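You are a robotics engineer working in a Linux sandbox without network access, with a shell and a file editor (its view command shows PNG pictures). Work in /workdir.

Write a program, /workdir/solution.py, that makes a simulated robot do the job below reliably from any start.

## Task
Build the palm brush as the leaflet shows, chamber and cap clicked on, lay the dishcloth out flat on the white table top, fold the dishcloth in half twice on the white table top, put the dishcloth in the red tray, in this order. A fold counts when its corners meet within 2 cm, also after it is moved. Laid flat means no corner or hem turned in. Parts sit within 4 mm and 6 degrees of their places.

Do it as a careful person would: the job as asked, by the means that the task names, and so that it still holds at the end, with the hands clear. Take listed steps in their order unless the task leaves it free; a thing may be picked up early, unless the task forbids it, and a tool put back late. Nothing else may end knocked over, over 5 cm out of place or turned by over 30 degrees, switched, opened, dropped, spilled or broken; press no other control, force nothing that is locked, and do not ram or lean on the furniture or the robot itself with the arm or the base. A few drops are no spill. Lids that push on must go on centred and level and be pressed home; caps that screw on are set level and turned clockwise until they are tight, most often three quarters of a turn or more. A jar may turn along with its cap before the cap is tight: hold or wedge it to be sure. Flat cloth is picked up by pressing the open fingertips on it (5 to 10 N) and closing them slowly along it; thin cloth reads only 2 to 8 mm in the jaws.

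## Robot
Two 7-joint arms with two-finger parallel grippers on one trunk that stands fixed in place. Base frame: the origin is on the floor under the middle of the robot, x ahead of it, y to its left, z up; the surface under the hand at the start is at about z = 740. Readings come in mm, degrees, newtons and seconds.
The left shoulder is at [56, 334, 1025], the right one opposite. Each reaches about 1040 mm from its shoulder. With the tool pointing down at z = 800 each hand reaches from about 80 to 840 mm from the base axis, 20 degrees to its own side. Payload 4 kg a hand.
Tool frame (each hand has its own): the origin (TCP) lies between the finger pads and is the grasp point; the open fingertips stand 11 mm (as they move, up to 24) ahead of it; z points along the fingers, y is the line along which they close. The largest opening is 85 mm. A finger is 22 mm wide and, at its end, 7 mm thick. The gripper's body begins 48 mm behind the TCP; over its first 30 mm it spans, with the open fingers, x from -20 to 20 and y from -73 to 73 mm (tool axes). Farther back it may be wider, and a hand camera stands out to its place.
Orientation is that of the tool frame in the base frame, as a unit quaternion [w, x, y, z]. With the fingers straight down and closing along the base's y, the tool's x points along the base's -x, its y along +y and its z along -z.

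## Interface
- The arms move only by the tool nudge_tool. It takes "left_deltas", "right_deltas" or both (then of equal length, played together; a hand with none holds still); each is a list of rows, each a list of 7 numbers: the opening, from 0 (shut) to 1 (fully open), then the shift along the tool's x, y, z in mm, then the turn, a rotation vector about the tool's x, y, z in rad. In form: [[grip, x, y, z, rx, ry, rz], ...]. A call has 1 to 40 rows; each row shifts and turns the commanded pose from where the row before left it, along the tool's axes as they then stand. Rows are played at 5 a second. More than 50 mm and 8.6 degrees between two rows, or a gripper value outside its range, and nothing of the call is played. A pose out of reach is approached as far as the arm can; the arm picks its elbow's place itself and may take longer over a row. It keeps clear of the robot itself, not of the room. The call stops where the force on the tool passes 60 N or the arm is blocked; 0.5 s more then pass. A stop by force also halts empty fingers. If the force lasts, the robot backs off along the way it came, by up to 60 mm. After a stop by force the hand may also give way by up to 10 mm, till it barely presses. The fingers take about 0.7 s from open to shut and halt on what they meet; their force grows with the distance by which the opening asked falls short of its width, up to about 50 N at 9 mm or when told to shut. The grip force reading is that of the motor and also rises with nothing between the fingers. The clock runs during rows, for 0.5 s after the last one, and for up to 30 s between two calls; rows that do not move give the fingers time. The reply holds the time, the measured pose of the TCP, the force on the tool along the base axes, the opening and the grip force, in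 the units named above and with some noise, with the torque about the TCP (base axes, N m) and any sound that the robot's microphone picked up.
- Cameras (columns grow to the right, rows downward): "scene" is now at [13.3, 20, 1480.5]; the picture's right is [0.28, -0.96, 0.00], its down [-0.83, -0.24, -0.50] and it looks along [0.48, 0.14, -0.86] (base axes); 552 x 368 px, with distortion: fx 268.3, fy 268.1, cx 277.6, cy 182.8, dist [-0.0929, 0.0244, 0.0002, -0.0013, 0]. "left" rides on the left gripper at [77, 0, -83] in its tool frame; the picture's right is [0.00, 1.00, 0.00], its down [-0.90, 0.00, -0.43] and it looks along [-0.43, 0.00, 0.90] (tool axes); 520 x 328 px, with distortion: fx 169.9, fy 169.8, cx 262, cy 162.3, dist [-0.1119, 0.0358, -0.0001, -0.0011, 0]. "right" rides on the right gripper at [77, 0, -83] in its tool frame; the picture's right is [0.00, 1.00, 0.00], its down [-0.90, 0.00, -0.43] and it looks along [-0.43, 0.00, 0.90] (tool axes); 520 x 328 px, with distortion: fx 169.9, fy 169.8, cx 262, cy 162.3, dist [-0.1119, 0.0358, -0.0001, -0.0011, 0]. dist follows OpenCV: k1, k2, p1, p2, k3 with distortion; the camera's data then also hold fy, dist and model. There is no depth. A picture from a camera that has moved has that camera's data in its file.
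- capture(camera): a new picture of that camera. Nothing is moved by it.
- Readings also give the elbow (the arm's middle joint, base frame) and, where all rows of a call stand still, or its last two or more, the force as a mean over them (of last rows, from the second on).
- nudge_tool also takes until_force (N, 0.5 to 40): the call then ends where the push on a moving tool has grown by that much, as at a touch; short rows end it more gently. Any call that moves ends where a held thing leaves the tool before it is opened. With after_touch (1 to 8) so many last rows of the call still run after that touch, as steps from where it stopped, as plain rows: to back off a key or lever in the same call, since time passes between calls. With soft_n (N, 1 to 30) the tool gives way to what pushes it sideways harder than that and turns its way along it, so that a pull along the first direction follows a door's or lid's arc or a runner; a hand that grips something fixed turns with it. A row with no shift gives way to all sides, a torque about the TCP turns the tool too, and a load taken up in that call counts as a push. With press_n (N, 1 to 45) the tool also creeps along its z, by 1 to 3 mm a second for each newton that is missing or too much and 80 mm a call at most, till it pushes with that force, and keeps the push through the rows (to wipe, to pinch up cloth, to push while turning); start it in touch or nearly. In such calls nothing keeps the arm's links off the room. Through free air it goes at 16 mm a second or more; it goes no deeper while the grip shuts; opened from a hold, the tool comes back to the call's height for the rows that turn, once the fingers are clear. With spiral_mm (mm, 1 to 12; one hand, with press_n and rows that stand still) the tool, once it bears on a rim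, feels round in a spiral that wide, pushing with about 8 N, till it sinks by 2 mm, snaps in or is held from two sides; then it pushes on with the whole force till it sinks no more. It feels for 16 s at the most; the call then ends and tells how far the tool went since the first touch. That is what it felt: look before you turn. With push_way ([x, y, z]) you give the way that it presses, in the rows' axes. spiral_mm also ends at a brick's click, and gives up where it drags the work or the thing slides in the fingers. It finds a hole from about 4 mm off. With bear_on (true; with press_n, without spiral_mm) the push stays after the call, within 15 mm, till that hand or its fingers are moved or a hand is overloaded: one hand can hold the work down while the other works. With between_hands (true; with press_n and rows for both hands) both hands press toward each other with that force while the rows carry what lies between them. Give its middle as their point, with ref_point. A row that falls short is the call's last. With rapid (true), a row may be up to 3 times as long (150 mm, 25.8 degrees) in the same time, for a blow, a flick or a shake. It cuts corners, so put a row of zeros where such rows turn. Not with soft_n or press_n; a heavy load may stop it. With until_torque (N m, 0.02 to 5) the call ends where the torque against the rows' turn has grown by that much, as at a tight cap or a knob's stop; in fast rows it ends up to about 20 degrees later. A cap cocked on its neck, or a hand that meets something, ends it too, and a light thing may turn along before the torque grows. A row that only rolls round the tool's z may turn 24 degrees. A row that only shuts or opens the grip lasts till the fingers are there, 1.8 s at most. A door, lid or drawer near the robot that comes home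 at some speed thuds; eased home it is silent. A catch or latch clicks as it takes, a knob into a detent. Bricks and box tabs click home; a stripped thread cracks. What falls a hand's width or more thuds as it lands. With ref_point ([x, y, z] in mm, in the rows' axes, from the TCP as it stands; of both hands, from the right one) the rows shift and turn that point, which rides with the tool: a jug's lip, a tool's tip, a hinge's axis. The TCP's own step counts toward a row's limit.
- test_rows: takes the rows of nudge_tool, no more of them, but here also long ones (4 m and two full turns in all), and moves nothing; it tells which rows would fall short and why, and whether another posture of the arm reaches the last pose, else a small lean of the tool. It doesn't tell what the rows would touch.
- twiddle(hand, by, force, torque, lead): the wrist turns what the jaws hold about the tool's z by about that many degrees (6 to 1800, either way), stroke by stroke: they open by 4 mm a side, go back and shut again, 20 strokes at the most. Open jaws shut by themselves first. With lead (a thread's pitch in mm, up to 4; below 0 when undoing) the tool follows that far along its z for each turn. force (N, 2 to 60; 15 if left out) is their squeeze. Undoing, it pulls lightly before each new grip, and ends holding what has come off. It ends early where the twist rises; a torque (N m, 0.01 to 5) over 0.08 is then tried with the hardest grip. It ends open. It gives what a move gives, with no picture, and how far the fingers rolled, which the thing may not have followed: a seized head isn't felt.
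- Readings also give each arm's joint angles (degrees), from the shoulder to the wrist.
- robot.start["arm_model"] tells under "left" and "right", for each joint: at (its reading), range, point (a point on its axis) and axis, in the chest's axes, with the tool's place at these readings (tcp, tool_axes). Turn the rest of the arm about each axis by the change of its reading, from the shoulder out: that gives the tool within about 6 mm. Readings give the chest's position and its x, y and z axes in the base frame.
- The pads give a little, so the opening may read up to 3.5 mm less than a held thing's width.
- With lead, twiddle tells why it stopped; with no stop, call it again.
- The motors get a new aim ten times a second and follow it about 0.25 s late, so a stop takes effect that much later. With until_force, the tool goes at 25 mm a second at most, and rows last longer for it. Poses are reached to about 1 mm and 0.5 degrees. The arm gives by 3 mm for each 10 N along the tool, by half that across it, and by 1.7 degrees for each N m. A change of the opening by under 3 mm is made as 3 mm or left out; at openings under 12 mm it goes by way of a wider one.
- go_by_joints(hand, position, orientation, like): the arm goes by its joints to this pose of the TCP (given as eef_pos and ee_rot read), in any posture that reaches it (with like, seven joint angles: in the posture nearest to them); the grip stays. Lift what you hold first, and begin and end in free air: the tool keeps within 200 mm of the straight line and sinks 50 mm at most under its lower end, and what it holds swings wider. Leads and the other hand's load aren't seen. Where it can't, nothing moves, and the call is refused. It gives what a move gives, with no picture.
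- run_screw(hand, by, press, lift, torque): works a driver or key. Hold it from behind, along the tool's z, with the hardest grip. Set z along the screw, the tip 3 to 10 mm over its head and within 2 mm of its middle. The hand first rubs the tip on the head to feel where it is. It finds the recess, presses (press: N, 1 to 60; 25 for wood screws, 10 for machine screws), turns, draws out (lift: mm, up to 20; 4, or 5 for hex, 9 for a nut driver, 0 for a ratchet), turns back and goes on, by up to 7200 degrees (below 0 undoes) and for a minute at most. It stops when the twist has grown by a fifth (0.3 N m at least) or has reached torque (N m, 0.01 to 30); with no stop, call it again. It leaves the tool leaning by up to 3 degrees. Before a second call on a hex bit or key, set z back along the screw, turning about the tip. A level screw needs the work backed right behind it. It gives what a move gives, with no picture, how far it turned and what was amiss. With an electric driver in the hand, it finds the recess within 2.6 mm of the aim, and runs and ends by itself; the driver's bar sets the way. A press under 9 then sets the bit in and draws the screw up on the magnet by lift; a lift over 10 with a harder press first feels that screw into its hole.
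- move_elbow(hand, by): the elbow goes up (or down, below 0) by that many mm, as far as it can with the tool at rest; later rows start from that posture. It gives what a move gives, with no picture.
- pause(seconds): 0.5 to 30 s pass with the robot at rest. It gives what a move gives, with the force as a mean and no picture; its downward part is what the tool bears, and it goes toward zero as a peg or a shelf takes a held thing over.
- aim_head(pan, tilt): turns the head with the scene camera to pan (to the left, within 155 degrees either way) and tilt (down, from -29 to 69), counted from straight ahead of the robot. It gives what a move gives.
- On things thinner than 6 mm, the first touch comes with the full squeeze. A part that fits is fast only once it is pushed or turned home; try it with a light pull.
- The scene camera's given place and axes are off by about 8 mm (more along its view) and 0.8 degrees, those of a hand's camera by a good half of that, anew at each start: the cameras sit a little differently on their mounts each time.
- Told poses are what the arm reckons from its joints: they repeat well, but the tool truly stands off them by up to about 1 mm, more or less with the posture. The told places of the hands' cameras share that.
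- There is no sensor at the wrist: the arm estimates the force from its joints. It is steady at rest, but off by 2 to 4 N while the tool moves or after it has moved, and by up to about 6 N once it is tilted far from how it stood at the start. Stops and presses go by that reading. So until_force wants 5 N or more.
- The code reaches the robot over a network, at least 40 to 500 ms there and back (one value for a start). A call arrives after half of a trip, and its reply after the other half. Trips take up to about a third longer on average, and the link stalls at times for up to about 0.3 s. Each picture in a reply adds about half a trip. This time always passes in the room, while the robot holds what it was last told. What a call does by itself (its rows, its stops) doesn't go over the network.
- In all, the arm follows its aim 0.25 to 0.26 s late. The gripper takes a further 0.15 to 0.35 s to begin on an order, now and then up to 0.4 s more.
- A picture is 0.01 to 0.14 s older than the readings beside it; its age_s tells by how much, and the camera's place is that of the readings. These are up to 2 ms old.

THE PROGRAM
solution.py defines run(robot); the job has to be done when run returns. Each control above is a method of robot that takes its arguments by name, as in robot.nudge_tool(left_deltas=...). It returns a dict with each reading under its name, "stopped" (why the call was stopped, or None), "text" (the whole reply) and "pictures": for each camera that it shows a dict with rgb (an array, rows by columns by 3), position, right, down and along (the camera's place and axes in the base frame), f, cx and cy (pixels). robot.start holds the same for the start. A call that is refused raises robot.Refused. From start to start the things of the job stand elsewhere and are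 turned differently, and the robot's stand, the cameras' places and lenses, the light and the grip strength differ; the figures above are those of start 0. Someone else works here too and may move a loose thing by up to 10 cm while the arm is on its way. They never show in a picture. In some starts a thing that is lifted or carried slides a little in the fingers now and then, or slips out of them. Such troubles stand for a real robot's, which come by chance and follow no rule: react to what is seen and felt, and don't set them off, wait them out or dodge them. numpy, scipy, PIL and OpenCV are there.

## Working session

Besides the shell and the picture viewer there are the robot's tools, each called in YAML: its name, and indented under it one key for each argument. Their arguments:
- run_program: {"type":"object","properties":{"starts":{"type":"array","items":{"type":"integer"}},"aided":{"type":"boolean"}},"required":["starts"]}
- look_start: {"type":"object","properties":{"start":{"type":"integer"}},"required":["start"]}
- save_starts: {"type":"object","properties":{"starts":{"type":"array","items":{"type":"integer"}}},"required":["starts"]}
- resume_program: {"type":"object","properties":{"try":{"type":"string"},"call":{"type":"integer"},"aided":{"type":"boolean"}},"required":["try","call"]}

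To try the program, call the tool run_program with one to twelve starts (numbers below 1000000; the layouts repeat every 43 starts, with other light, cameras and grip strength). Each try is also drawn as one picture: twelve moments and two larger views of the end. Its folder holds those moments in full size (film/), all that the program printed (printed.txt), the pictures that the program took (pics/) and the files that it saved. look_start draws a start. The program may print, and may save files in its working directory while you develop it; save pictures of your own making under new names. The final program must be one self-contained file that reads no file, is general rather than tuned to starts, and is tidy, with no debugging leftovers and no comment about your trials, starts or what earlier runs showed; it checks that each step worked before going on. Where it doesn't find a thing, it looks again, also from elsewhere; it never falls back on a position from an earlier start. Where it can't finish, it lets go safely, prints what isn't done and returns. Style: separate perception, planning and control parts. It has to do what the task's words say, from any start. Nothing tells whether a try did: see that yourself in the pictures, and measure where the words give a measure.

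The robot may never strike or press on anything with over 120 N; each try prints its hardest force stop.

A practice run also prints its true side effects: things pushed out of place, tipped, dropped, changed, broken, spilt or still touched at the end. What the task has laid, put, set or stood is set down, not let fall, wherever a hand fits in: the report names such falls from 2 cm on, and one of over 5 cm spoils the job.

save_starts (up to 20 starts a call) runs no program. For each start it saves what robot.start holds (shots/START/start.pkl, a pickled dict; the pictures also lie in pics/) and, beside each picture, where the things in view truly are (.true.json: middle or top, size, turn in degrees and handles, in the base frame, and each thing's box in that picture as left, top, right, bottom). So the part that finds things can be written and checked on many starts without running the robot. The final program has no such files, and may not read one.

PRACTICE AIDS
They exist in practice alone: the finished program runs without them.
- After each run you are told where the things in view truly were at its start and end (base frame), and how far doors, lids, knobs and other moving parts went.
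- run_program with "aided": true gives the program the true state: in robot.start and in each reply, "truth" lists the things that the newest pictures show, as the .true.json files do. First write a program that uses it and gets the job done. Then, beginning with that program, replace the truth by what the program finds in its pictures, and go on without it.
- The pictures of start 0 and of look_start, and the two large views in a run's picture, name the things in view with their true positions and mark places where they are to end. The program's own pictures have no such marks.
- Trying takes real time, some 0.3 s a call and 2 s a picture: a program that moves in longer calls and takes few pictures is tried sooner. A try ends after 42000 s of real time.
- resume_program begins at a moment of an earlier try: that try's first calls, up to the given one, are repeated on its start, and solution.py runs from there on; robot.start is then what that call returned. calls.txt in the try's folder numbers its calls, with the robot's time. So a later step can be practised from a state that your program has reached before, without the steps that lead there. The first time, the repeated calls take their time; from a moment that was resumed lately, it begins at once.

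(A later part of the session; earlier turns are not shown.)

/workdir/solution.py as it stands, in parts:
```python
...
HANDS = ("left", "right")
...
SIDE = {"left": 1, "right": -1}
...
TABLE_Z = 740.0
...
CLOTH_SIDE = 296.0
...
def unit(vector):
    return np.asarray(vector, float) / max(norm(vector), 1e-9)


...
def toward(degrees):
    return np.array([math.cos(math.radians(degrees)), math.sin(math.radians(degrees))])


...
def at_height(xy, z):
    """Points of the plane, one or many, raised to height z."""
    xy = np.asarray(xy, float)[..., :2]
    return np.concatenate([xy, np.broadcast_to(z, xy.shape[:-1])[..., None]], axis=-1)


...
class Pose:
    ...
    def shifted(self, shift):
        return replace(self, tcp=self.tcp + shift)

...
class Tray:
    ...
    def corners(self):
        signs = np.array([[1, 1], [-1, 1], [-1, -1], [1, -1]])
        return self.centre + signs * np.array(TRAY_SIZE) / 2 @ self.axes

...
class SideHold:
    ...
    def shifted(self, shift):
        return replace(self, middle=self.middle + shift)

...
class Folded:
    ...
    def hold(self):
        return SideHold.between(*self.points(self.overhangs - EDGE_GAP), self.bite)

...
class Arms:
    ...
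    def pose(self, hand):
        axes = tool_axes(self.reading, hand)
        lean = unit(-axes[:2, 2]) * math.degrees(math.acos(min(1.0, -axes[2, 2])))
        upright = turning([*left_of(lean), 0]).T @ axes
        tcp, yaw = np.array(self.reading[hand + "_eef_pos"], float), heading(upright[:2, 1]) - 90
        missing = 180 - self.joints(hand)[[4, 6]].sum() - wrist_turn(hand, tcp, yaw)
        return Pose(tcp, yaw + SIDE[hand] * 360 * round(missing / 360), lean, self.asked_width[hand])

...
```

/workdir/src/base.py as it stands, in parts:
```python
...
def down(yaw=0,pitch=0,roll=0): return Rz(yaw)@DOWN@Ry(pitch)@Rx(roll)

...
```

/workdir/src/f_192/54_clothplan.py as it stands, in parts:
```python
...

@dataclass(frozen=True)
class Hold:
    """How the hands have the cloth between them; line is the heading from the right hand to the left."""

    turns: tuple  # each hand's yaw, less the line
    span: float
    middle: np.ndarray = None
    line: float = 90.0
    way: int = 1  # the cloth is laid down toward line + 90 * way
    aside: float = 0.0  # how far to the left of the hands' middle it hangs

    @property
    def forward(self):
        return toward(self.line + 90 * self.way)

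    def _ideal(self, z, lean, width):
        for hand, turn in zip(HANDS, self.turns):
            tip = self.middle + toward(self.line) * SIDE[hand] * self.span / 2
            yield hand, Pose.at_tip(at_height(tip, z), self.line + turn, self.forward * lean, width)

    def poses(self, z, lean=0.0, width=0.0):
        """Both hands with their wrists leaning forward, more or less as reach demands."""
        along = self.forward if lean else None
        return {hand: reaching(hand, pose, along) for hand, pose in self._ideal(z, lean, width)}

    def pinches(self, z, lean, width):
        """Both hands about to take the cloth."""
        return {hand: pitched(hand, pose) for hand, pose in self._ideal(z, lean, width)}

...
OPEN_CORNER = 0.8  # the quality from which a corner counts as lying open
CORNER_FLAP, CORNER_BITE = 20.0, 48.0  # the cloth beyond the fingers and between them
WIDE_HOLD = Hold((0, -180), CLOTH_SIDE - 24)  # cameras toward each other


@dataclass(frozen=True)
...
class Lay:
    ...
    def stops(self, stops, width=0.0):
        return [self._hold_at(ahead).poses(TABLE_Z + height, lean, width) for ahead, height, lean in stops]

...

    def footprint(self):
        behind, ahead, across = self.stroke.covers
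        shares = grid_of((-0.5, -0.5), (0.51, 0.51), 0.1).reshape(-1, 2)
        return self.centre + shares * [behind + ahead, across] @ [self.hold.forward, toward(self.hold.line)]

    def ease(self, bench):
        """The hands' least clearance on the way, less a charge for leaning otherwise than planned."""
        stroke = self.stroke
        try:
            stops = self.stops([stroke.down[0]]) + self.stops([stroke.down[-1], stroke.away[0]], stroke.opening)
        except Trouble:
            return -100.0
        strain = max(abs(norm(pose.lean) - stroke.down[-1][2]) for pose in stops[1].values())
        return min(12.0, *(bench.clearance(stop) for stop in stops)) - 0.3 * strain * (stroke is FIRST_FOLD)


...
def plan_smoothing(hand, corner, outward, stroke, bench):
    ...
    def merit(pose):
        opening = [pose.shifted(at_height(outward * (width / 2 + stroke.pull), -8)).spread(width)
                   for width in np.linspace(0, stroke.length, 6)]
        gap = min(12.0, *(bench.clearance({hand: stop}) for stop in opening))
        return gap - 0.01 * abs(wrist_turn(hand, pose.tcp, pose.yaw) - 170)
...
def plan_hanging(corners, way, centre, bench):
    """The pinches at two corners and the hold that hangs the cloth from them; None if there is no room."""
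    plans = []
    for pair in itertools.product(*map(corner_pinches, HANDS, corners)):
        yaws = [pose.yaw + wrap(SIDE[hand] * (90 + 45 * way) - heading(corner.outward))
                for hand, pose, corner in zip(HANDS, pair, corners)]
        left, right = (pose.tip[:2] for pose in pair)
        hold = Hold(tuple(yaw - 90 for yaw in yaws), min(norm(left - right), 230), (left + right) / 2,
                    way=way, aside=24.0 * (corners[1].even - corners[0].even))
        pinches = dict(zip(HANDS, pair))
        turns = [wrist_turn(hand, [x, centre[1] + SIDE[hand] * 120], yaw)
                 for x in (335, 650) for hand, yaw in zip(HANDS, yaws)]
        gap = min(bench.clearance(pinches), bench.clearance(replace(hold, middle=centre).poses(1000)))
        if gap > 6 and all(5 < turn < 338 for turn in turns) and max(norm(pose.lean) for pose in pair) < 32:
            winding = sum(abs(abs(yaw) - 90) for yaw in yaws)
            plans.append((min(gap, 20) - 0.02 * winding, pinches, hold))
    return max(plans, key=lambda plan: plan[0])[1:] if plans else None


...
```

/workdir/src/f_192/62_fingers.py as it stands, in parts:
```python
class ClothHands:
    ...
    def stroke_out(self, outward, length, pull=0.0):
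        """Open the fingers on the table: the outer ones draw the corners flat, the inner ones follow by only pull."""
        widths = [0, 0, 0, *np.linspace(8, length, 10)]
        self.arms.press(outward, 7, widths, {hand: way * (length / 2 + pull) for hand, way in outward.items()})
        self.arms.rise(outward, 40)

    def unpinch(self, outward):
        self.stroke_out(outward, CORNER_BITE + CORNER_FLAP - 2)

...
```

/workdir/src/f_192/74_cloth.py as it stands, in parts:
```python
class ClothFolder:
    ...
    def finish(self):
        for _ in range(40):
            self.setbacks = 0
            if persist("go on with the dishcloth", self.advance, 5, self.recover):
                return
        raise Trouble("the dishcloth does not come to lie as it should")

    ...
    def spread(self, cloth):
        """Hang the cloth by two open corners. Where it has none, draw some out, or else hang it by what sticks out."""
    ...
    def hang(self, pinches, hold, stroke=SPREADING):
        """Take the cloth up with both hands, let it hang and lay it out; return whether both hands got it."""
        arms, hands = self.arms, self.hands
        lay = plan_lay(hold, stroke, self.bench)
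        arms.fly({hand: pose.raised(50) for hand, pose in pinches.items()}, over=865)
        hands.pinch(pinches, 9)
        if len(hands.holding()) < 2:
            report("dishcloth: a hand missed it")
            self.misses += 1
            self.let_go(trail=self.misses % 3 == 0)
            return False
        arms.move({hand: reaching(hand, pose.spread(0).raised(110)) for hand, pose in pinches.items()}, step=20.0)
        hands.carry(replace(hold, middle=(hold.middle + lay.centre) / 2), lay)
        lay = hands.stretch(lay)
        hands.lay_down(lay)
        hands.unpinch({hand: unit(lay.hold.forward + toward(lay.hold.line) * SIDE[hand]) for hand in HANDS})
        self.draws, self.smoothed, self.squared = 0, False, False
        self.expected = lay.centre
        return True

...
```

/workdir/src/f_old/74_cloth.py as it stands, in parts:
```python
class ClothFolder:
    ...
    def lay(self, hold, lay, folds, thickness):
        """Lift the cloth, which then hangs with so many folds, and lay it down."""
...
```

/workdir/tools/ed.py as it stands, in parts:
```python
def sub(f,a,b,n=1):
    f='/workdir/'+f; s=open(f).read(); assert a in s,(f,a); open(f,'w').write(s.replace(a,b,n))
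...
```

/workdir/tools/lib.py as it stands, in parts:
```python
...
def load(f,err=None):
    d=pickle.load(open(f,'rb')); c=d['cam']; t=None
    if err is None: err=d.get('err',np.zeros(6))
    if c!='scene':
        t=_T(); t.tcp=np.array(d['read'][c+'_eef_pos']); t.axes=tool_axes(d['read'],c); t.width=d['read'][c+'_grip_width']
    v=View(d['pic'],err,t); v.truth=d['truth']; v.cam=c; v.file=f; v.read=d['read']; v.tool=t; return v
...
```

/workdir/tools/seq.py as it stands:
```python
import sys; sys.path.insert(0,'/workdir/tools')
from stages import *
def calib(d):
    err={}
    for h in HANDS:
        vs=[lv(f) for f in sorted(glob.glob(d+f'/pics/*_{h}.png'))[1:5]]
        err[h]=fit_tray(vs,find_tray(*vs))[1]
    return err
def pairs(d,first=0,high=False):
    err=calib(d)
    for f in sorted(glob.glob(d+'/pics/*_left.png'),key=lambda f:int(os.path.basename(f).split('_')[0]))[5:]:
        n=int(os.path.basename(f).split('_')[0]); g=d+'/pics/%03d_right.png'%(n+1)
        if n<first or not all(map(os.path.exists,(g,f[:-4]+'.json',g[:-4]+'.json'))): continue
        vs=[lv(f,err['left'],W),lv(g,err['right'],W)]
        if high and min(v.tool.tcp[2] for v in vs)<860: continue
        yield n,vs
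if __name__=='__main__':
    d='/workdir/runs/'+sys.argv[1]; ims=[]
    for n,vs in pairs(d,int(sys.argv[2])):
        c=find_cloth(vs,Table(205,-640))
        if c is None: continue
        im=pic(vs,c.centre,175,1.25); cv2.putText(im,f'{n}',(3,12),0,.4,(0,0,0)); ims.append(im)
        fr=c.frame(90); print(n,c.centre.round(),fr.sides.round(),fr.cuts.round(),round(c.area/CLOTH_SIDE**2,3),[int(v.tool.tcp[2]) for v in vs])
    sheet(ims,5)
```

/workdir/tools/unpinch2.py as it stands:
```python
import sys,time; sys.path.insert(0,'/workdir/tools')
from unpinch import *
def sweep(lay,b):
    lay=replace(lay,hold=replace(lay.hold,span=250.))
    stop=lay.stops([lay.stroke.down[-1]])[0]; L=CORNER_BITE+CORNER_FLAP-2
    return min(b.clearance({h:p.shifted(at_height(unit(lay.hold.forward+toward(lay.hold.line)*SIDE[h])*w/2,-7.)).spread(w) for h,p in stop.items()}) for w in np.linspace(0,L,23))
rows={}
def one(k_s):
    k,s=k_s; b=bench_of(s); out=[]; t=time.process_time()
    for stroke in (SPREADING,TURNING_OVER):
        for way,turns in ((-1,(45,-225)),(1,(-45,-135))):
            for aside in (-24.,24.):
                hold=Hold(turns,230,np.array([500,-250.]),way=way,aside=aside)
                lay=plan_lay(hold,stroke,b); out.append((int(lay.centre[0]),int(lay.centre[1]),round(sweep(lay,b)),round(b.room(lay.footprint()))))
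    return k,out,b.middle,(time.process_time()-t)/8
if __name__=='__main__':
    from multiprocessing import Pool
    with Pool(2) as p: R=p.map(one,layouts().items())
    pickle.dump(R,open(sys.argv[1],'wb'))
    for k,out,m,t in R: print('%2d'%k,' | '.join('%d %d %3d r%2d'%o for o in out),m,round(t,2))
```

```bash
cd /workdir && python - <<'E'
import sys; sys.path.insert(0,'tools')
from ed import *
P='f/54_clothplan.py'
sub(P,'''@dataclass(frozen=True)
class Hold:''','''def opening_out(pose, outward, length, pull=0.0):
    """The poses of a hand that opens on the table: its outer finger goes out by length, its inner one by pull."""
    return [pose.shifted(at_height(outward * (width / 2 + pull), -8)).spread(width)
            for width in np.linspace(0, length, 6)]


@dataclass(frozen=True)
class Hold:''')
sub(P,'''    aside: float = 0.0  # how far to the left of the hands' middle it hangs

    @property
    def forward(self):
        return toward(self.line + 90 * self.way)
''','''    aside: float = 0.0  # how far to the left of the hands' middle it hangs
    by_corners: bool = False

    @property
    def forward(self):
        return toward(self.line + 90 * self.way)

    @property
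    def outward(self):
        """The way in which each hand's corner points once it is laid down."""
        return {hand: unit(self.forward + toward(self.line) * SIDE[hand]) for hand in HANDS}
''')
sub(P,'''CORNER_FLAP, CORNER_BITE = 20.0, 48.0  # the cloth beyond the fingers and between them
''','''CORNER_FLAP, CORNER_BITE = 20.0, 48.0  # the cloth beyond the fingers and between them
CORNER_STROKE = CORNER_FLAP + CORNER_BITE - 2  # by which a finger draws them out as it lets go
CORNER_SPAN = CLOTH_SIDE - 40  # of the hands when they hold two corners taut
''')
sub(P,'''            stops = self.stops([stroke.down[0]]) + self.stops([stroke.down[-1], stroke.away[0]], stroke.opening)
''','''            stops = self.stops([stroke.down[0]]) + self.stops([stroke.down[-1], stroke.away[0]], stroke.opening)
            stops += self.unpinching() if self.hold.by_corners else []
''')
sub(P,'''    def footprint(self):
        behind, ahead, across''','''    def unpinching(self):
        """The stops of each hand as it draws its corner out."""
        taut = replace(self.hold, span=CORNER_SPAN)
        return [{hand: stop} for hand, pose in taut.poses(TABLE_Z + 8).items()
                for stop in opening_out(pose, taut.outward[hand], CORNER_STROKE)]

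    def footprint(self):
        behind, ahead, across''')
sub(P,'''        opening = [pose.shifted(at_height(outward * (width / 2 + stroke.pull), -8)).spread(width)
                   for width in np.linspace(0, stroke.length, 6)]
''','''        opening = opening_out(pose, outward, stroke.length, stroke.pull)
''')
sub(P,"way=way, aside=24.0 * (corners[1].even - corners[0].even))","way=way, aside=24.0 * (corners[1].even - corners[0].even), by_corners=True)")
sub('f/62_fingers.py',"self.stroke_out(outward, CORNER_BITE + CORNER_FLAP - 2)","self.stroke_out(outward, CORNER_STROKE)")
C='f/74_cloth.py'
sub(C,"hands.unpinch({hand: unit(lay.hold.forward + toward(lay.hold.line) * SIDE[hand]) for hand in HANDS})","hands.unpinch(lay.hold.outward)")
sub(C,"for _ in range(40):","for _ in range(100):")
E
./mk && diff src/solution_192.py solution.py; python tools/unpinch2.py v/new.pkl >/dev/null; python - <<'E'
import pickle
o,n=[pickle.load(open(f'/workdir/v/{k}.pkl','rb')) for k in ('old','new')]
for (k,a,m,_),(_,b,m2,t) in zip(o,n):
    print('%2d'%k,' | '.join('%+3d %+3d g%3d r%2d'%(y[0]-x[0],y[1]-x[1],y[2],y[3]) if x[:2]!=y[:2] else '   =    g%3d    '%y[2] for x,y in zip(a,b)),(m-m2).any(),round(t,2), min(y[1] for y in b))
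E
```

```text
974a975,980
> def opening_out(pose, outward, length, pull=0.0):
>     """The poses of a hand that opens on the table: its outer finger goes out by length, its inner one by pull."""
>     return [pose.shifted(at_height(outward * (width / 2 + pull), -8)).spread(width)
>             for width in np.linspace(0, length, 6)]
> 
> 
984a991
>     by_corners: bool = False
989a997,1001
>     @property
>     def outward(self):
>         """The way in which each hand's corner points once it is laid down."""
>         return {hand: unit(self.forward + toward(self.line) * SIDE[hand]) for hand in HANDS}
> 
1009a1022,1023
> CORNER_STROKE = CORNER_FLAP + CORNER_BITE - 2  # by which a finger draws them out as it lets go
> CORNER_SPAN = CLOTH_SIDE - 40  # of the hands when they hold two corners taut
1082a1097,1102
>     def unpinching(self):
>         """The stops of each hand as it draws its corner out."""
>         taut = replace(self.hold, span=CORNER_SPAN)
>         return [{hand: stop} for hand, pose in taut.poses(TABLE_Z + 8).items()
>                 for stop in opening_out(pose, taut.outward[hand], CORNER_STROKE)]
> 
1092a1113
>             stops += self.unpinching() if self.hold.by_corners else []
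1145,1146c1166
<         opening = [pose.shifted(at_height(outward * (width / 2 + stroke.pull), -8)).spread(width)
<                    for width in np.linspace(0, stroke.length, 6)]
---
>         opening = opening_out(pose, outward, stroke.length, stroke.pull)
1188c1208
<                     way=way, aside=24.0 * (corners[1].even - corners[0].even))
---
>                     way=way, aside=24.0 * (corners[1].even - corners[0].even), by_corners=True)
1793c1813
<         self.stroke_out(outward, CORNER_BITE + CORNER_FLAP - 2)
---
>         self.stroke_out(outward, CORNER_STROKE)
2226c2246
<         for _ in range(40):
---
>         for _ in range(100):
2363c2383
<         hands.unpinch({hand: unit(lay.hold.forward + toward(lay.hold.line) * SIDE[hand]) for hand in HANDS})
---
>         hands.unpinch(lay.hold.outward)
 0    =    g 33     |    =    g 33     |    =    g 20     |    =    g 40     |    =    g  8     |    =    g 40     |    =    g  8     |    =    g 40     False 0.03 -220
 1    =    g 16     |    =    g 33     |    =    g 10     |    =    g 40     |    =    g  7     |    =    g 37     |    =    g -8     |    =    g 33     False 0.03 -235
 2    =    g 33     |    =    g 33     |    =    g 12     |    =    g 40     |    =    g -7     |    =    g 31     |    =    g-10     |    =    g 31     False 0.03 -220
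 3    =    g 15     |    =    g 33     |    =    g -9     |    =    g 21     |    =    g  8     |    =    g 40     |    =    g  8     |    =    g 39     False 0.03 -265
 4    =    g  4     |    =    g 33     |    =    g 40     |    =    g 40     |    =    g 36     |    =    g 40     |    =    g  5     |    =    g 40     False 0.03 -310
 5    =    g 33     |    =    g 33     |    =    g 40     |    =    g 40     |    =    g 40     |    =    g 35     |    =    g 40     |    =    g 35     False 0.03 -220
 6    =    g 33     |    =    g 33     |    =    g 17     |    =    g 40     |    =    g 10     |    =    g 40     |    =    g 10     |    =    g 40     False 0.03 -220
 7    =    g 30     |    =    g 33     |    =    g 27     |    =    g 40     |    =    g -1     |    =    g 34     |    =    g -6     |    =    g 37     False 0.03 -295
 8    =    g 33     |    =    g 33     |    =    g -5     |    =    g 36     |    =    g 24     |    =    g 40     |    =    g 40     |    =    g 40     False 0.03 -220
 9    =    g-12     |    =    g 29     |    =    g 40     |    =    g 40     |    =    g 40     |    =    g 40     |    =    g 35     |    =    g 40     False 0.03 -265
10    =    g 33     |    =    g 33     |    =    g -9     |    =    g 29     |    =    g 19     |    =    g 40     |    =    g 18     |    =    g 40     False 0.03 -280
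11    =    g 33     |    =    g 30     |    =    g 40     |    =    g 40     |    =    g-14     |    =    g 23     |    =    g-15     |    =    g 20     False 0.03 -325
12    =    g 33     |    =    g 33     |    =    g-10     |    =    g 23     |    =    g 20     |    =    g 40     |    =    g 28     |    =    g 40     False 0.03 -220
13    =    g -6     |    =    g 14     |    =    g -4     |    =    g 36     |    =    g -9     |    =    g 26     |    =    g -9     |    =    g 27     False 0.03 -280
14    =    g 11     |    =    g 33     |    =    g 40     |    =    g 40     |    =    g 24     |    =    g 40     |    =    g -3     |    =    g 37     False 0.03 -280
15    =    g 12     |    =    g 33     |    =    g 18     |    =    g 40     |    =    g 22     |    =    g 40     |    =    g  3     |    =    g 40     False 0.03 -265
16    =    g 33     |    =    g 33     |    =    g 21     |    =    g 40     |    =    g 36     |    =    g 40     |    =    g 34     |    =    g 40     False 0.03 -220
17    =    g 33     |    =    g 33     |    =    g 38     |    =    g 40     |    =    g 40     |    =    g 40     |    =    g 40     |    =    g 40     False 0.03 -220
18    =    g 33     |    =    g 33     |    =    g-10     |    =    g 20     |    =    g  5     |    =    g 38     |    =    g 24     |    =    g 35     False 0.03 -295
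19    =    g -7     |    =    g 28     |    =    g 40     |    =    g 40     |    =    g 40     |    =    g 40     |    =    g 28     |    =    g 40     False 0.03 -280
20    =    g 33     |    =    g 33     |    =    g -7     |    =    g 33     |    =    g  5     |    =    g 40     |    =    g  5     |    =    g 40     False 0.03 -265
21    =    g 33     |    =    g 33     |    =    g 24     |    =    g 40     |    =    g 40     |    =    g 40     |    =    g 40     |    =    g 40     False 0.03 -220
22    =    g 33     |    =    g 15     |    =    g 11     |    =    g 40     |    =    g-10     |    =    g 15     |    =    g  3     |    =    g 13     False 0.03 -340
23    =    g 11     |    =    g 33     |    =    g -9     |    =    g 27     |    =    g -9     |    =    g 24     |    =    g -6     |    =    g 22     False 0.03 -310
24    =    g -7     |    =    g 33     |    =    g 14     |    =    g 40     |    =    g -5     |    =    g 30     |    =    g  8     |    =    g 28     False 0.03 -265
25    =    g 26     |    =    g 33     |    =    g-10     |    =    g 18     |    =    g 17     |    =    g 40     |    =    g 36     |    =    g 40     False 0.03 -235
26    =    g 33     |    =    g 33     |    =    g -3     |    =    g 38     |    =    g -8     |    =    g 24     |    =    g-10     |    =    g 17     False 0.03 -370
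27    =    g 33     |    =    g 33     |    =    g-10     |    =    g 11     |    =    g 14     |    =    g 40     |    =    g 13     |    =    g 40     False 0.03 -310
28    =    g -3     |    =    g 19     |    =    g 16     |    =    g 40     |    =    g 36     |    =    g 40     |    =    g 40     |    =    g 40     False 0.03 -310
29    =    g 33     |    =    g 33     |    =    g 15     |    =    g 40     |    =    g 40     |    =    g 40     |    =    g 40     |    =    g 40     False 0.03 -220
30    =    g  0     |    =    g 24     |    =    g 40     |    =    g 40     |    =    g 40     |    =    g 40     |    =    g 40     |    =    g 40     False 0.03 -280
31    =    g 33     |    =    g 33     |    =    g -9     |    =    g 32     |    =    g-10     |    =    g 21     |    =    g -9     |    =    g 21     False 0.03 -250
32    =    g 33     |    =    g 33     |    =    g 40     |    =    g 40     |    =    g 40     |    =    g 40     |    =    g 40     |    =    g 40     False 0.03 -220
33    =    g 33     |    =    g 33     |    =    g  4     |    =    g 40     |    =    g -8     |    =    g 25     |    =    g -8     |    =    g 25     False 0.03 -235
34    =    g 33     |    =    g 33     |    =    g -9     |    =    g 17     |    =    g  7     |    =    g 40     |    =    g  7     |    =    g 40     False 0.03 -265
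35    =    g-14     |    =    g  7     |    =    g -1     |    =    g 40     |    =    g-10     |    =    g 21     |    =    g  6     |    =    g 19     False 0.03 -280
36    =    g 33     |    =    g 33     |    =    g-10     |    =    g 19     |    =    g 12     |    =    g 40     |    =    g 39     |    =    g 40     False 0.03 -280
37    =    g -5     |    =    g 18     |    =    g 16     |    =    g 40     |    =    g -9     |    =    g 27     |    =    g  2     |    =    g 25     False 0.03 -280
38    =    g-10     |    =    g 17     |    =    g 19     |    =    g 40     |    =    g -6     |    =    g 34     |    =    g  3     |    =    g 33     False 0.03 -310
39    =    g 33     |    =    g 33     |    =    g-10     |    =    g 14     |    =    g  7     |    =    g 40     |    =    g 32     |    =    g 38     False 0.03 -235
40    =    g 33     |    =    g 33     |    =    g  6     |    =    g 40     |    =    g 21     |    =    g 40     |    =    g 40     |    =    g 40     False 0.03 -295
41    =    g 33     |    =    g 33     |    =    g  5     |    =    g 40     |    =    g  1     |    =    g 35     |    =    g 16     |    =    g 30     False 0.03 -310
42    =    g 33     |    =    g 33     |    =    g-10     |    =    g 22     |    =    g -7     |    =    g 27     |    =    g 15     |    =    g 22     False 0.03 -325
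```

```bash
cd /workdir && sed -i 's/way=way,aside=aside)/way=way,aside=aside,by_corners=True)/' tools/unpinch2.py && python tools/unpinch2.py v/new.pkl >/dev/null; python - <<'E'
import pickle,collections
import numpy as np
o,n=[pickle.load(open(f'/workdir/v/{k}.pkl','rb')) for k in ('old','new')]
A=np.array([r[1] for r in o]); B=np.array([r[1] for r in n])
print('middle changed',sum((a[2]!=b[2]).any() for a,b in zip(o,n)),'max time',max(r[3] for r in n))
for j in range(8):
    print(j,dict(collections.Counter(map(tuple,(B[:,j,:2]-A[:,j,:2]).tolist()))),'min gap',A[:,j,2].min(),'->',B[:,j,2].min(),'min room',A[:,j,3].min(),'->',B[:,j,3].min(),'min y',B[:,j,1].min())
E
python tools/unpinch.py | tail -8; python -m pyflakes solution.py 2>/dev/null; awk 'length>120' solution.py | wc -l
```

```text
middle changed 0 max time 0.0472381845
0 {(0, 0): 30, (0, -15): 4, (0, -30): 7, (0, -60): 1, (0, -45): 1} min gap -14 -> 12 min room 31 -> 33 min y -370
1 {(0, 0): 42, (0, -15): 1} min gap 7 -> 14 min room 31 -> 31 min y -370
2 {(0, 0): 20, (0, -15): 6, (0, -45): 9, (0, -30): 6, (15, -45): 1, (0, -60): 1} min gap -10 -> 13 min room 31 -> 31 min y -400
3 {(0, 0): 42, (0, -15): 1} min gap 11 -> 14 min room 31 -> 31 min y -370
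4 {(0, -15): 9, (0, -30): 6, (0, 0): 19, (0, -45): 8, (30, -15): 1} min gap -14 -> 14 min room 31 -> 27 min y -415
5 {(0, 0): 43} min gap 15 -> 15 min room 31 -> 31 min y -370
6 {(0, -15): 8, (0, -30): 6, (0, 0): 20, (0, -45): 8, (15, -15): 1} min gap -15 -> 13 min room 31 -> 27 min y -415
7 {(0, 0): 43} min gap 13 -> 13 min room 31 -> 31 min y -370
289 False way 1 aside 0.0 span 207.14928214375047 [ -45. -135.] [ 492. -265.] pinch 23 ease 12 opened 40 12
325 False way -1 aside 0.0 span 222.0929677185334 [  45. -225.] [ 492. -235.] pinch 40 ease 12 opened 33 30
358 False way -1 aside 0.0 span 229.50146624258196 [  45. -225.] [ 492. -235.] pinch 40 ease 12 opened 33 30
399 False way -1 aside 24.0 span 230 [  45. -225.] [ 492. -235.] pinch 40 ease 12 opened 33 33
425 True way 1 aside -24.0 span 230 [ -45. -135.] [ 492. -295.] pinch 15 ease 12 opened 36 17
473 False way 1 aside -24.0 span 230 [ -45. -135.] [ 492. -295.] pinch 12 ease 12 opened 36 17
523 False way 1 aside -24.0 span 230 [ -45. -135.] [ 492. -295.] pinch 14 ease 12 opened 36 17
553 True way 1 aside 24.0 span 230 [ -45. -135.] [ 492. -235.] pinch 15 ease 12 opened 25 8
0
```

```bash
cd /workdir && ./mk && cp solution.py src/solution_193.py && cp -r f src/f_193; df -h /workdir | tail -1
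```

```text
/dev/vda        252G   12G   70G  15% /
```

run_program:
  starts: [1106,1107,1108,1109,1110,1111,1112,1113,1114,1115,1116,1117]

```text
start 1106: the program ran to its end; ended at 629 s after 310 calls; force stops 0; side effects: none; picture: runs/193_start1106/film.png
truly, at the start (base frame, mm): drip dish middle [587.0, 86.0, 756.0], turned 0.0 degrees; drain grid middle [577.0, 190.0, 748.0], turned -119.0 degrees; bristle head middle [697.0, 87.0, 758.0], turned 53.0 degrees; soap chamber middle [610.0, -13.0, 759.0], turned -144.0 degrees; push cap middle [447.0, 218.0, 750.0], turned -142.0 degrees; dishcloth middle [566.0, -274.0, 759.0], its own corners [[537.0, -261.0, 741.0], [533.0, -343.0, 741.0], [664.0, -354.0, 741.0], [664.0, -174.0, 741.0]], 30% lying open; white table top top [610.0, 150.0, 740.0], turned 90.0 degrees; set tray top [406.0, 50.0, 744.0], turned -94.0 degrees; sandal soap middle [455.0, 315.0, 749.0], turned -81.0 degrees; rose soap middle [370.0, 315.0, 749.0], turned -95.0 degrees; red tray middle [406.0, 50.0, 754.0], turned -94.0 degrees; sampler box right back ear middle [511.0, 414.0, 741.0], turned to 0.0 degrees (shut 90.0, open 0.0); sampler box right side middle [422.0, 414.0, 741.0], turned to -0.0 degrees (shut 90.0, open 0.0); sampler box right lid wing middle [598.0, 425.0, 741.0], turned to 0.0 degrees (shut 90.0, open 0.0); sampler box right front ear middle [332.0, 414.0, 741.0], turned to -0.0 degrees (shut 90.0, open 0.0); sampler box back wall middle [512.0, 520.0, 741.0], turned to -0.0 degrees (shut 90.0, open 0.0)
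truly, at the end (base frame, mm): drip dish middle [587.0, 86.0, 756.0], turned 0.0 degrees; bristle head middle [586.0, 86.0, 782.0], turned 139.0 degrees; soap chamber middle [586.0, 86.0, 812.0], turned -130.0 degrees; push cap middle [586.0, 86.0, 835.0], turned -150.0 degrees; dishcloth middle [410.0, 46.0, 748.0], its own corners [[478.0, 115.0, 749.0], [480.0, 118.0, 745.0], [481.0, 116.0, 746.0], [476.0, 118.0, 748.0]], 26% lying open; white table top top [610.0, 150.0, 740.0], turned 90.0 degrees; set tray top [406.0, 50.0, 744.0], turned -94.0 degrees; sampler box left side middle [422.0, 626.0, 741.0], turned to -0.0 degrees (shut 90.0, open 0.0); sampler box left front ear middle [332.0, 626.0, 741.0], turned to -0.0 degrees (shut 90.0, open 0.0); sampler box middle [422.0, 520.0, 741.0], turned -90.0 degrees; sampler box front wall middle [333.0, 520.0, 741.0], turned to -0.0 degrees (shut 90.0, open 0.0); neem soap middle [415.0, 725.0, 749.0], turned -88.0 degrees; sampler box wall top middle [305.0, 520.0, 741.0], turned to -0.0 degrees (shut 90.0, open 0.0); lemon soap middle [330.0, 725.0, 749.0], turned -102.0 degrees; sampler box left back ear middle [511.0, 626.0, 741.0], turned to 0.0 degrees (shut 90.0, open 0.0); sampler box inner wall middle [278.0, 520.0, 741.0], turned to -0.0 degrees (shut 90.0, open 0.0)
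truly, parts that move: sampler box right back ear turns from 90 (shut) to 0 (open) degrees: 0 at the start, 0 to 0 on the way, 0 at the end; sampler box right side turns from 90 (shut) to 0 (open) degrees: -0 at the start, -0 to -0 on the way, -0 at the end; sampler box right lid wing turns from 90 (shut) to 0 (open) degrees: 0 at the start, 0 to 0 on the way, 0 at the end; sampler box right front ear turns from 90 (shut) to 0 (open) degrees: -0 at the start, -0 to -0 on the way, -0 at the end; sampler box back wall turns from 90 (shut) to 0 (open) degrees: -0 at the start, -0 to -0 on the way, -0 at the end; sampler box left side turns from 90 (shut) to 0 (open) degrees: -0 at the start, -0 to -0 on the way, -0 at the end; sampler box left front ear turns from 90 (shut) to 0 (open) degrees: -0 at the start, -0 to -0 on the way, -0 at the end; sampler box front wall turns from 90 (shut) to 0 (open) degrees: -0 at the start, -0 to -0 on the way, -0 at the end
The drain grid is in place.
The bristle head is in place.
fit the soap chamber: the fingers missed the soap chamber
The soap chamber is in place.
The push cap is in place.
The job is done.

start 1107: the program ran to its end; ended at 634 s after 315 calls; force stops 0; side effects: none; picture: runs/193_start1107/film.png
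truly, at the start (base frame, mm): drip dish middle [617.0, 73.0, 756.0], turned 9.0 degrees; drain grid middle [570.0, 193.0, 748.0], turned -81.0 degrees; bristle head middle [654.0, 310.0, 758.0], turned 176.0 degrees; soap chamber middle [686.0, 416.0, 759.0], turned -136.0 degrees; push cap middle [766.0, 151.0, 750.0], turned 159.0 degrees; dishcloth middle [622.0, -169.0, 760.0], its own corners [[603.0, -132.0, 741.0], [579.0, -220.0, 741.0], [694.0, -279.0, 741.0], [724.0, -73.0, 745.0]], 29% lying open; white table top top [660.0, 250.0, 740.0], turned 90.0 degrees; set tray top [395.0, 194.0, 744.0], turned -81.0 degrees; red tray middle [395.0, 194.0, 754.0], turned -81.0 degrees; sandal soap middle [505.0, 415.0, 749.0], turned -81.0 degrees; rose soap middle [420.0, 415.0, 749.0], turned -95.0 degrees; sampler box right side middle [472.0, 514.0, 741.0], turned to -0.0 degrees (shut 90.0, open 0.0); sampler box right back ear middle [561.0, 514.0, 741.0], turned to 0.0 degrees (shut 90.0, open 0.0); sampler box right front ear middle [382.0, 514.0, 741.0], turned to -0.0 degrees (shut 90.0, open 0.0); sampler box right lid wing middle [648.0, 525.0, 741.0], turned to 0.0 degrees (shut 90.0, open 0.0)
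truly, at the end (base frame, mm): drip dish middle [618.0, 72.0, 756.0], turned 9.0 degrees; bristle head middle [618.0, 71.0, 782.0], turned 167.0 degrees; soap chamber middle [618.0, 71.0, 812.0], turned 113.0 degrees; push cap middle [618.0, 71.0, 835.0], turned 147.0 degrees; dishcloth middle [392.0, 196.0, 748.0], its own corners [[446.0, 275.0, 751.0], [446.0, 281.0, 745.0], [447.0, 279.0, 746.0], [445.0, 279.0, 749.0]], 26% lying open; white table top top [660.0, 250.0, 740.0], turned 90.0 degrees; set tray top [395.0, 194.0, 744.0], turned -81.0 degrees; sampler box front wall middle [383.0, 620.0, 741.0], turned to -0.0 degrees (shut 90.0, open 0.0); sampler box wall top middle [355.0, 620.0, 741.0], turned to -0.0 degrees (shut 90.0, open 0.0); sampler box inner wall middle [327.0, 620.0, 741.0], turned to -0.0 degrees (shut 90.0, open 0.0); sampler box middle [472.0, 620.0, 741.0], turned -90.0 degrees; sampler box right front ear middle [382.0, 514.0, 741.0], turned to -0.0 degrees (shut 90.0, open 0.0); sampler box right side middle [472.0, 514.0, 741.0], turned to -0.0 degrees (shut 90.0, open 0.0); sampler box left front ear middle [382.0, 726.0, 741.0], turned to -0.0 degrees (shut 90.0, open 0.0); sampler box left side middle [472.0, 726.0, 741.0], turned to -0.0 degrees (shut 90.0, open 0.0); sampler box back wall middle [561.0, 620.0, 741.0], turned to -0.0 degrees (shut 90.0, open 0.0)
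truly, parts that move: sampler box right side turns from 90 (shut) to 0 (open) degrees: -0 at the start, -0 to -0 on the way, -0 at the end; sampler box right back ear turns from 90 (shut) to 0 (open) degrees: 0 at the start, 0 to 0 on the way, 0 at the end; sampler box right front ear turns from 90 (shut) to 0 (open) degrees: -0 at the start, -0 to -0 on the way, -0 at the end; sampler box right lid wing turns from 90 (shut) to 0 (open) degrees: 0 at the start, 0 to 0 on the way, 0 at the end; sampler box front wall turns from 90 (shut) to 0 (open) degrees: -0 at the start, -0 to -0 on the way, -0 at the end; sampler box wall top turns from 90 (shut) to 0 (open) degrees: -0 at the start, -0 to -0 on the way, -0 at the end; sampler box inner wall turns from 90 (shut) to 0 (open) degrees: -0 at the start, -0 to -0 on the way, -0 at the end; sampler box left front ear turns from 90 (shut) to 0 (open) degrees: -0 at the start, -0 to -0 on the way, -0 at the end
The drain grid is in place.
The bristle head is in place.
The soap chamber is in place.
The push cap is in place.
check the brush: the brush stood 2.5 mm off the middle
The job is done.

start 1108: the program ran to its end; ended at 566 s after 308 calls; force stops 0; side effects: none; picture: runs/193_start1108/film.png
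truly, at the start (base frame, mm): drip dish middle [702.0, 81.0, 756.0], turned -58.0 degrees; drain grid middle [736.0, 177.0, 748.0], turned -92.0 degrees; bristle head middle [591.0, 330.0, 758.0], turned 3.0 degrees; soap chamber middle [639.0, -55.0, 759.0], turned 85.0 degrees; push cap middle [571.0, 166.0, 750.0], turned 173.0 degrees; dishcloth middle [625.0, -253.0, 760.0], its own corners [[594.0, -224.0, 741.0], [579.0, -311.0, 741.0], [694.0, -332.0, 741.0], [718.0, -142.0, 741.0]], 32% lying open; white table top top [660.0, 150.0, 740.0], turned 90.0 degrees; set tray top [407.0, 75.0, 744.0], turned -97.0 degrees; sandal soap middle [505.0, 315.0, 749.0], turned -81.0 degrees; rose soap middle [420.0, 315.0, 749.0], turned -95.0 degrees; red tray middle [407.0, 75.0, 754.0], turned -97.0 degrees; sampler box right side middle [472.0, 414.0, 741.0], turned to -0.0 degrees (shut 90.0, open 0.0); sampler box right back ear middle [561.0, 414.0, 741.0], turned to 0.0 degrees (shut 90.0, open 0.0); sampler box right front ear middle [382.0, 414.0, 741.0], turned to -0.0 degrees (shut 90.0, open 0.0); sampler box right lid wing middle [648.0, 425.0, 741.0], turned to 0.0 degrees (shut 90.0, open 0.0); sampler box middle [472.0, 520.0, 741.0], turned -90.0 degrees
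truly, at the end (base frame, mm): drip dish middle [702.0, 80.0, 756.0], turned -58.0 degrees; bristle head middle [701.0, 80.0, 782.0], turned -18.0 degrees; soap chamber middle [701.0, 80.0, 812.0], turned 97.0 degrees; push cap middle [701.0, 80.0, 835.0], turned 155.0 degrees; dishcloth middle [408.0, 81.0, 748.0], its own corners [[486.0, 137.0, 750.0], [487.0, 140.0, 745.0], [486.0, 137.0, 747.0], [489.0, 139.0, 748.0]], 26% lying open; white table top top [660.0, 150.0, 740.0], turned 90.0 degrees; set tray top [407.0, 75.0, 744.0], turned -97.0 degrees; sampler box left front ear middle [382.0, 626.0, 741.0], turned to -0.0 degrees (shut 90.0, open 0.0); sampler box front wall middle [383.0, 520.0, 741.0], turned to -0.0 degrees (shut 90.0, open 0.0); sampler box left side middle [472.0, 626.0, 741.0], turned to -0.0 degrees (shut 90.0, open 0.0); sampler box wall top middle [355.0, 520.0, 741.0], turned to -0.0 degrees (shut 90.0, open 0.0); sampler box inner wall middle [328.0, 520.0, 741.0], turned to -0.0 degrees (shut 90.0, open 0.0); lemon soap middle [380.0, 725.0, 749.0], turned -102.0 degrees; sampler box middle [472.0, 520.0, 741.0], turned -90.0 degrees; neem soap middle [465.0, 725.0, 749.0], turned -88.0 degrees; sampler box left back ear middle [561.0, 626.0, 741.0], turned to 0.0 degrees (shut 90.0, open 0.0)
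truly, parts that move: sampler box right side turns from 90 (shut) to 0 (open) degrees: -0 at the start, -0 to -0 on the way, -0 at the end; sampler box right back ear turns from 90 (shut) to 0 (open) degrees: 0 at the start, 0 to 0 on the way, 0 at the end; sampler box right front ear turns from 90 (shut) to 0 (open) degrees: -0 at the start, -0 to -0 on the way, -0 at the end; sampler box right lid wing turns from 90 (shut) to 0 (open) degrees: 0 at the start, 0 to 0 on the way, 0 at the end; sampler box left front ear turns from 90 (shut) to 0 (open) degrees: -0 at the start, -0 to -0 on the way, -0 at the end; sampler box front wall turns from 90 (shut) to 0 (open) degrees: -0 at the start, -0 to -0 on the way, -0 at the end; sampler box left side turns from 90 (shut) to 0 (open) degrees: -0 at the start, -0 to -0 on the way, -0 at the end; sampler box wall top turns from 90 (shut) to 0 (open) degrees: -0 at the start, -0 to -0 on the way, -0 at the end
The drain grid is in place.
The bristle head is in place.
The soap chamber is in place.
The push cap is in place.
check the brush: the brush stood 2.1 mm off the middle
The job is done.

start 1109: the program ran to its end; ended at 659 s after 301 calls; force stops 0; side effects: none; picture: runs/193_start1109/film.png
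truly, at the start (base frame, mm): drip dish middle [546.0, -6.0, 756.0], turned 88.0 degrees; drain grid middle [693.0, 129.0, 748.0], turned 94.0 degrees; bristle head middle [686.0, 250.0, 758.0], turned -152.0 degrees; soap chamber middle [545.0, 94.0, 759.0], turned -131.0 degrees; push cap middle [626.0, 26.0, 750.0], turned 2.0 degrees; dishcloth middle [599.0, -263.0, 756.0], its own corners [[555.0, -245.0, 741.0], [561.0, -331.0, 741.0], [720.0, -361.0, 741.0], [663.0, -131.0, 741.0]], 40% lying open; white table top top [610.0, 150.0, 740.0], turned 90.0 degrees; set tray top [365.0, 42.0, 744.0], turned -74.0 degrees; sandal soap middle [455.0, 315.0, 749.0], turned -81.0 degrees; rose soap middle [370.0, 315.0, 749.0], turned -95.0 degrees; sampler box right back ear middle [511.0, 414.0, 741.0], turned to 0.0 degrees (shut 90.0, open 0.0); sampler box right side middle [422.0, 414.0, 741.0], turned to -0.0 degrees (shut 90.0, open 0.0); sampler box right lid wing middle [598.0, 425.0, 741.0], turned to 0.0 degrees (shut 90.0, open 0.0); sampler box right front ear middle [332.0, 414.0, 741.0], turned to -0.0 degrees (shut 90.0, open 0.0); red tray middle [365.0, 42.0, 754.0], turned -74.0 degrees; sampler box back wall middle [512.0, 520.0, 741.0], turned to -0.0 degrees (shut 90.0, open 0.0)
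truly, at the end (base frame, mm): drip dish middle [547.0, -6.0, 756.0], turned 88.0 degrees; drain grid middle [547.0, -6.0, 756.0], turned -161.0 degrees; bristle head middle [547.0, -8.0, 782.0], turned -74.0 degrees; soap chamber middle [547.0, -8.0, 812.0], turned -140.0 degrees; push cap middle [547.0, -8.0, 835.0], turned 3.0 degrees; dishcloth middle [365.0, 44.0, 748.0], its own corners [[406.0, 131.0, 748.0], [413.0, 133.0, 745.0], [411.0, 128.0, 747.0], [404.0, 133.0, 747.0]], 26% lying open; white table top top [610.0, 150.0, 740.0], turned 90.0 degrees; set tray top [365.0, 42.0, 744.0], turned -74.0 degrees; sampler box left side middle [422.0, 626.0, 741.0], turned to -0.0 degrees (shut 90.0, open 0.0); sampler box left front ear middle [332.0, 626.0, 741.0], turned to -0.0 degrees (shut 90.0, open 0.0); sampler box middle [422.0, 520.0, 741.0], turned -90.0 degrees; sampler box front wall middle [333.0, 520.0, 741.0], turned to -0.0 degrees (shut 90.0, open 0.0); neem soap middle [415.0, 725.0, 749.0], turned -88.0 degrees; sampler box wall top middle [305.0, 520.0, 741.0], turned to -0.0 degrees (shut 90.0, open 0.0); lemon soap middle [330.0, 725.0, 749.0], turned -102.0 degrees; sampler box left back ear middle [511.0, 626.0, 741.0], turned to 0.0 degrees (shut 90.0, open 0.0)
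truly, parts that move: sampler box right back ear turns from 90 (shut) to 0 (open) degrees: 0 at the start, 0 to 0 on the way, 0 at the end; sampler box right side turns from 90 (shut) to 0 (open) degrees: -0 at the start, -0 to -0 on the way, -0 at the end; sampler box right lid wing turns from 90 (shut) to 0 (open) degrees: 0 at the start, 0 to 0 on the way, 0 at the end; sampler box right front ear turns from 90 (shut) to 0 (open) degrees: -0 at the start, -0 to -0 on the way, -0 at the end; sampler box back wall turns from 90 (shut) to 0 (open) degrees: -0 at the start, -0 to -0 on the way, -0 at the end; sampler box left side turns from 90 (shut) to 0 (open) degrees: -0 at the start, -0 to -0 on the way, -0 at the end; sampler box left front ear turns from 90 (shut) to 0 (open) degrees: -0 at the start, -0 to -0 on the way, -0 at the end; sampler box front wall turns from 90 (shut) to 0 (open) degrees: -0 at the start, -0 to -0 on the way, -0 at the end
The drain grid is in place.
The bristle head is in place.
The soap chamber is in place.
The push cap is in place.
The job is done.

start 1110: the program ran to its end; ended at 648 s after 309 calls; force stops 0; side effects: none; picture: runs/193_start1110/film.png
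truly, at the start (base frame, mm): drip dish middle [672.0, -49.0, 756.0], turned -160.0 degrees; drain grid middle [692.0, 298.0, 748.0], turned -43.0 degrees; bristle head middle [601.0, 72.0, 758.0], turned -9.0 degrees; soap chamber middle [618.0, 199.0, 759.0], turned 11.0 degrees; push cap middle [716.0, 190.0, 750.0], turned -155.0 degrees; dishcloth middle [649.0, -274.0, 756.0], its own corners [[613.0, -258.0, 741.0], [603.0, -341.0, 741.0], [763.0, -385.0, 741.0], [665.0, -139.0, 741.0]], 40% lying open; white table top top [660.0, 150.0, 740.0], turned 90.0 degrees; set tray top [396.0, 39.0, 744.0], turned -100.0 degrees; red tray middle [396.0, 39.0, 754.0], turned -100.0 degrees; rose soap middle [420.0, 315.0, 749.0], turned -95.0 degrees; sandal soap middle [505.0, 315.0, 749.0], turned -81.0 degrees; sampler box right side middle [472.0, 414.0, 741.0], turned to -0.0 degrees (shut 90.0, open 0.0); sampler box right front ear middle [382.0, 414.0, 741.0], turned to -0.0 degrees (shut 90.0, open 0.0); sampler box right back ear middle [561.0, 414.0, 741.0], turned to 0.0 degrees (shut 90.0, open 0.0)
truly, at the end (base frame, mm): drip dish middle [671.0, -48.0, 756.0], turned -160.0 degrees; bristle head middle [670.0, -47.0, 782.0], turned -21.0 degrees; soap chamber middle [670.0, -47.0, 812.0], turned -9.0 degrees; push cap middle [670.0, -47.0, 835.0], turned -175.0 degrees; dishcloth middle [396.0, 40.0, 748.0], its own corners [[469.0, 107.0, 749.0], [473.0, 104.0, 745.0], [472.0, 102.0, 747.0], [469.0, 107.0, 747.0]], 26% lying open; white table top top [660.0, 150.0, 740.0], turned 90.0 degrees; set tray top [396.0, 39.0, 744.0], turned -100.0 degrees; sampler box left front ear middle [382.0, 626.0, 741.0], turned to -0.0 degrees (shut 90.0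, open 0.0); sampler box front wall middle [383.0, 520.0, 741.0], turned to -0.0 degrees (shut 90.0, open 0.0); sampler box left side middle [472.0, 626.0, 741.0], turned to -0.0 degrees (shut 90.0, open 0.0); sampler box wall top middle [355.0, 520.0, 741.0], turned to -0.0 degrees (shut 90.0, open 0.0); sampler box inner wall middle [328.0, 520.0, 741.0], turned to -0.0 degrees (shut 90.0, open 0.0); lemon soap middle [380.0, 725.0, 749.0], turned -102.0 degrees; sampler box middle [472.0, 520.0, 741.0], turned -90.0 degrees; neem soap middle [465.0, 725.0, 749.0], turned -88.0 degrees; sampler box left back ear middle [561.0, 626.0, 741.0], turned to 0.0 degrees (shut 90.0, open 0.0)
truly, parts that move: sampler box right side turns from 90 (shut) to 0 (open) degrees: -0 at the start, -0 to -0 on the way, -0 at the end; sampler box right front ear turns from 90 (shut) to 0 (open) degrees: -0 at the start, -0 to -0 on the way, -0 at the end; sampler box right back ear turns from 90 (shut) to 0 (open) degrees: 0 at the start, 0 to 0 on the way, 0 at the end; sampler box left front ear turns from 90 (shut) to 0 (open) degrees: -0 at the start, -0 to -0 on the way, -0 at the end; sampler box front wall turns from 90 (shut) to 0 (open) degrees: -0 at the start, -0 to -0 on the way, -0 at the end; sampler box left side turns from 90 (shut) to 0 (open) degrees: -0 at the start, -0 to -0 on the way, -0 at the end; sampler box wall top turns from 90 (shut) to 0 (open) degrees: -0 at the start, -0 to -0 on the way, -0 at the end; sampler box inner wall turns from 90 (shut) to 0 (open) degrees: -0 at the start, -0 to -0 on the way, -0 at the end
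The drain grid is in place.
The bristle head is in place.
The soap chamber is in place.
The push cap is in place.
check the brush: the brush stood 2.2 mm off the middle
The job is done.

start 1111: the program ran to its end; ended at 582 s after 301 calls; force stops 0; side effects: none; picture: runs/193_start1111/film.png
truly, at the start (base frame, mm): drip dish middle [550.0, -2.0, 756.0], turned -112.0 degrees; drain grid middle [558.0, 276.0, 748.0], turned 143.0 degrees; bristle head middle [702.0, -66.0, 758.0], turned -53.0 degrees; soap chamber middle [605.0, 177.0, 759.0], turned -60.0 degrees; push cap middle [722.0, 135.0, 750.0], turned -124.0 degrees; dishcloth middle [583.0, -299.0, 758.0], its own corners [[531.0, -246.0, 741.0], [541.0, -351.0, 741.0], [665.0, -371.0, 741.0], [682.0, -178.0, 741.0]], 39% lying open; white table top top [610.0, 150.0, 740.0], turned 90.0 degrees; set tray top [342.0, 11.0, 744.0], turned -92.0 degrees; sandal soap middle [455.0, 315.0, 749.0], turned -81.0 degrees; rose soap middle [370.0, 315.0, 749.0], turned -95.0 degrees; sampler box right back ear middle [511.0, 414.0, 741.0], turned to 0.0 degrees (shut 90.0, open 0.0); sampler box right side middle [422.0, 414.0, 741.0], turned to -0.0 degrees (shut 90.0, open 0.0); red tray middle [342.0, 11.0, 754.0], turned -92.0 degrees; sampler box right lid wing middle [598.0, 425.0, 741.0], turned to 0.0 degrees (shut 90.0, open 0.0); sampler box right front ear middle [332.0, 414.0, 741.0], turned to -0.0 degrees (shut 90.0, open 0.0); sampler box back wall middle [511.0, 520.0, 741.0], turned to -0.0 degrees (shut 90.0, open 0.0)
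truly, at the end (base frame, mm): drip dish middle [551.0, -1.0, 756.0], turned -112.0 degrees; drain grid middle [551.0, 0.0, 756.0], turned 116.0 degrees; bristle head middle [551.0, -1.0, 782.0], turned -128.0 degrees; soap chamber middle [551.0, -1.0, 812.0], turned -78.0 degrees; push cap middle [551.0, -1.0, 835.0], turned -142.0 degrees; dishcloth middle [347.0, 3.0, 748.0], its own corners [[413.0, 75.0, 749.0], [413.0, 78.0, 745.0], [412.0, 77.0, 747.0], [414.0, 76.0, 747.0]], 25% lying open; white table top top [610.0, 150.0, 740.0], turned 90.0 degrees; set tray top [342.0, 11.0, 744.0], turned -92.0 degrees; sampler box left side middle [422.0, 626.0, 741.0], turned to -0.0 degrees (shut 90.0, open 0.0); sampler box left front ear middle [332.0, 626.0, 741.0], turned to -0.0 degrees (shut 90.0, open 0.0); sampler box middle [422.0, 520.0, 741.0], turned -90.0 degrees; sampler box front wall middle [333.0, 520.0, 741.0], turned to -0.0 degrees (shut 90.0, open 0.0); neem soap middle [415.0, 725.0, 749.0], turned -88.0 degrees; sampler box wall top middle [305.0, 520.0, 741.0], turned to -0.0 degrees (shut 90.0, open 0.0); lemon soap middle [330.0, 725.0, 749.0], turned -102.0 degrees; sampler box left back ear middle [511.0, 626.0, 741.0], turned to 0.0 degrees (shut 90.0, open 0.0)
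truly, parts that move: sampler box right back ear turns from 90 (shut) to 0 (open) degrees: 0 at the start, 0 to 0 on the way, 0 at the end; sampler box right side turns from 90 (shut) to 0 (open) degrees: -0 at the start, -0 to -0 on the way, -0 at the end; sampler box right lid wing turns from 90 (shut) to 0 (open) degrees: 0 at the start, 0 to 0 on the way, 0 at the end; sampler box right front ear turns from 90 (shut) to 0 (open) degrees: -0 at the start, -0 to -0 on the way, -0 at the end; sampler box back wall turns from 90 (shut) to 0 (open) degrees: -0 at the start, -0 to -0 on the way, -0 at the end; sampler box left side turns from 90 (shut) to 0 (open) degrees: -0 at the start, -0 to -0 on the way, -0 at the end; sampler box left front ear turns from 90 (shut) to 0 (open) degrees: -0 at the start, -0 to -0 on the way, -0 at the end; sampler box front wall turns from 90 (shut) to 0 (open) degrees: -0 at the start, -0 to -0 on the way, -0 at the end
The drain grid is in place.
The bristle head is in place.
The soap chamber is in place.
The push cap is in place.
check the brush: the brush stood 2.3 mm off the middle
The job is done.

start 1112: the program ran to its end; ended at 572 s after 303 calls; force stops 0; side effects: none; picture: runs/193_start1112/film.png
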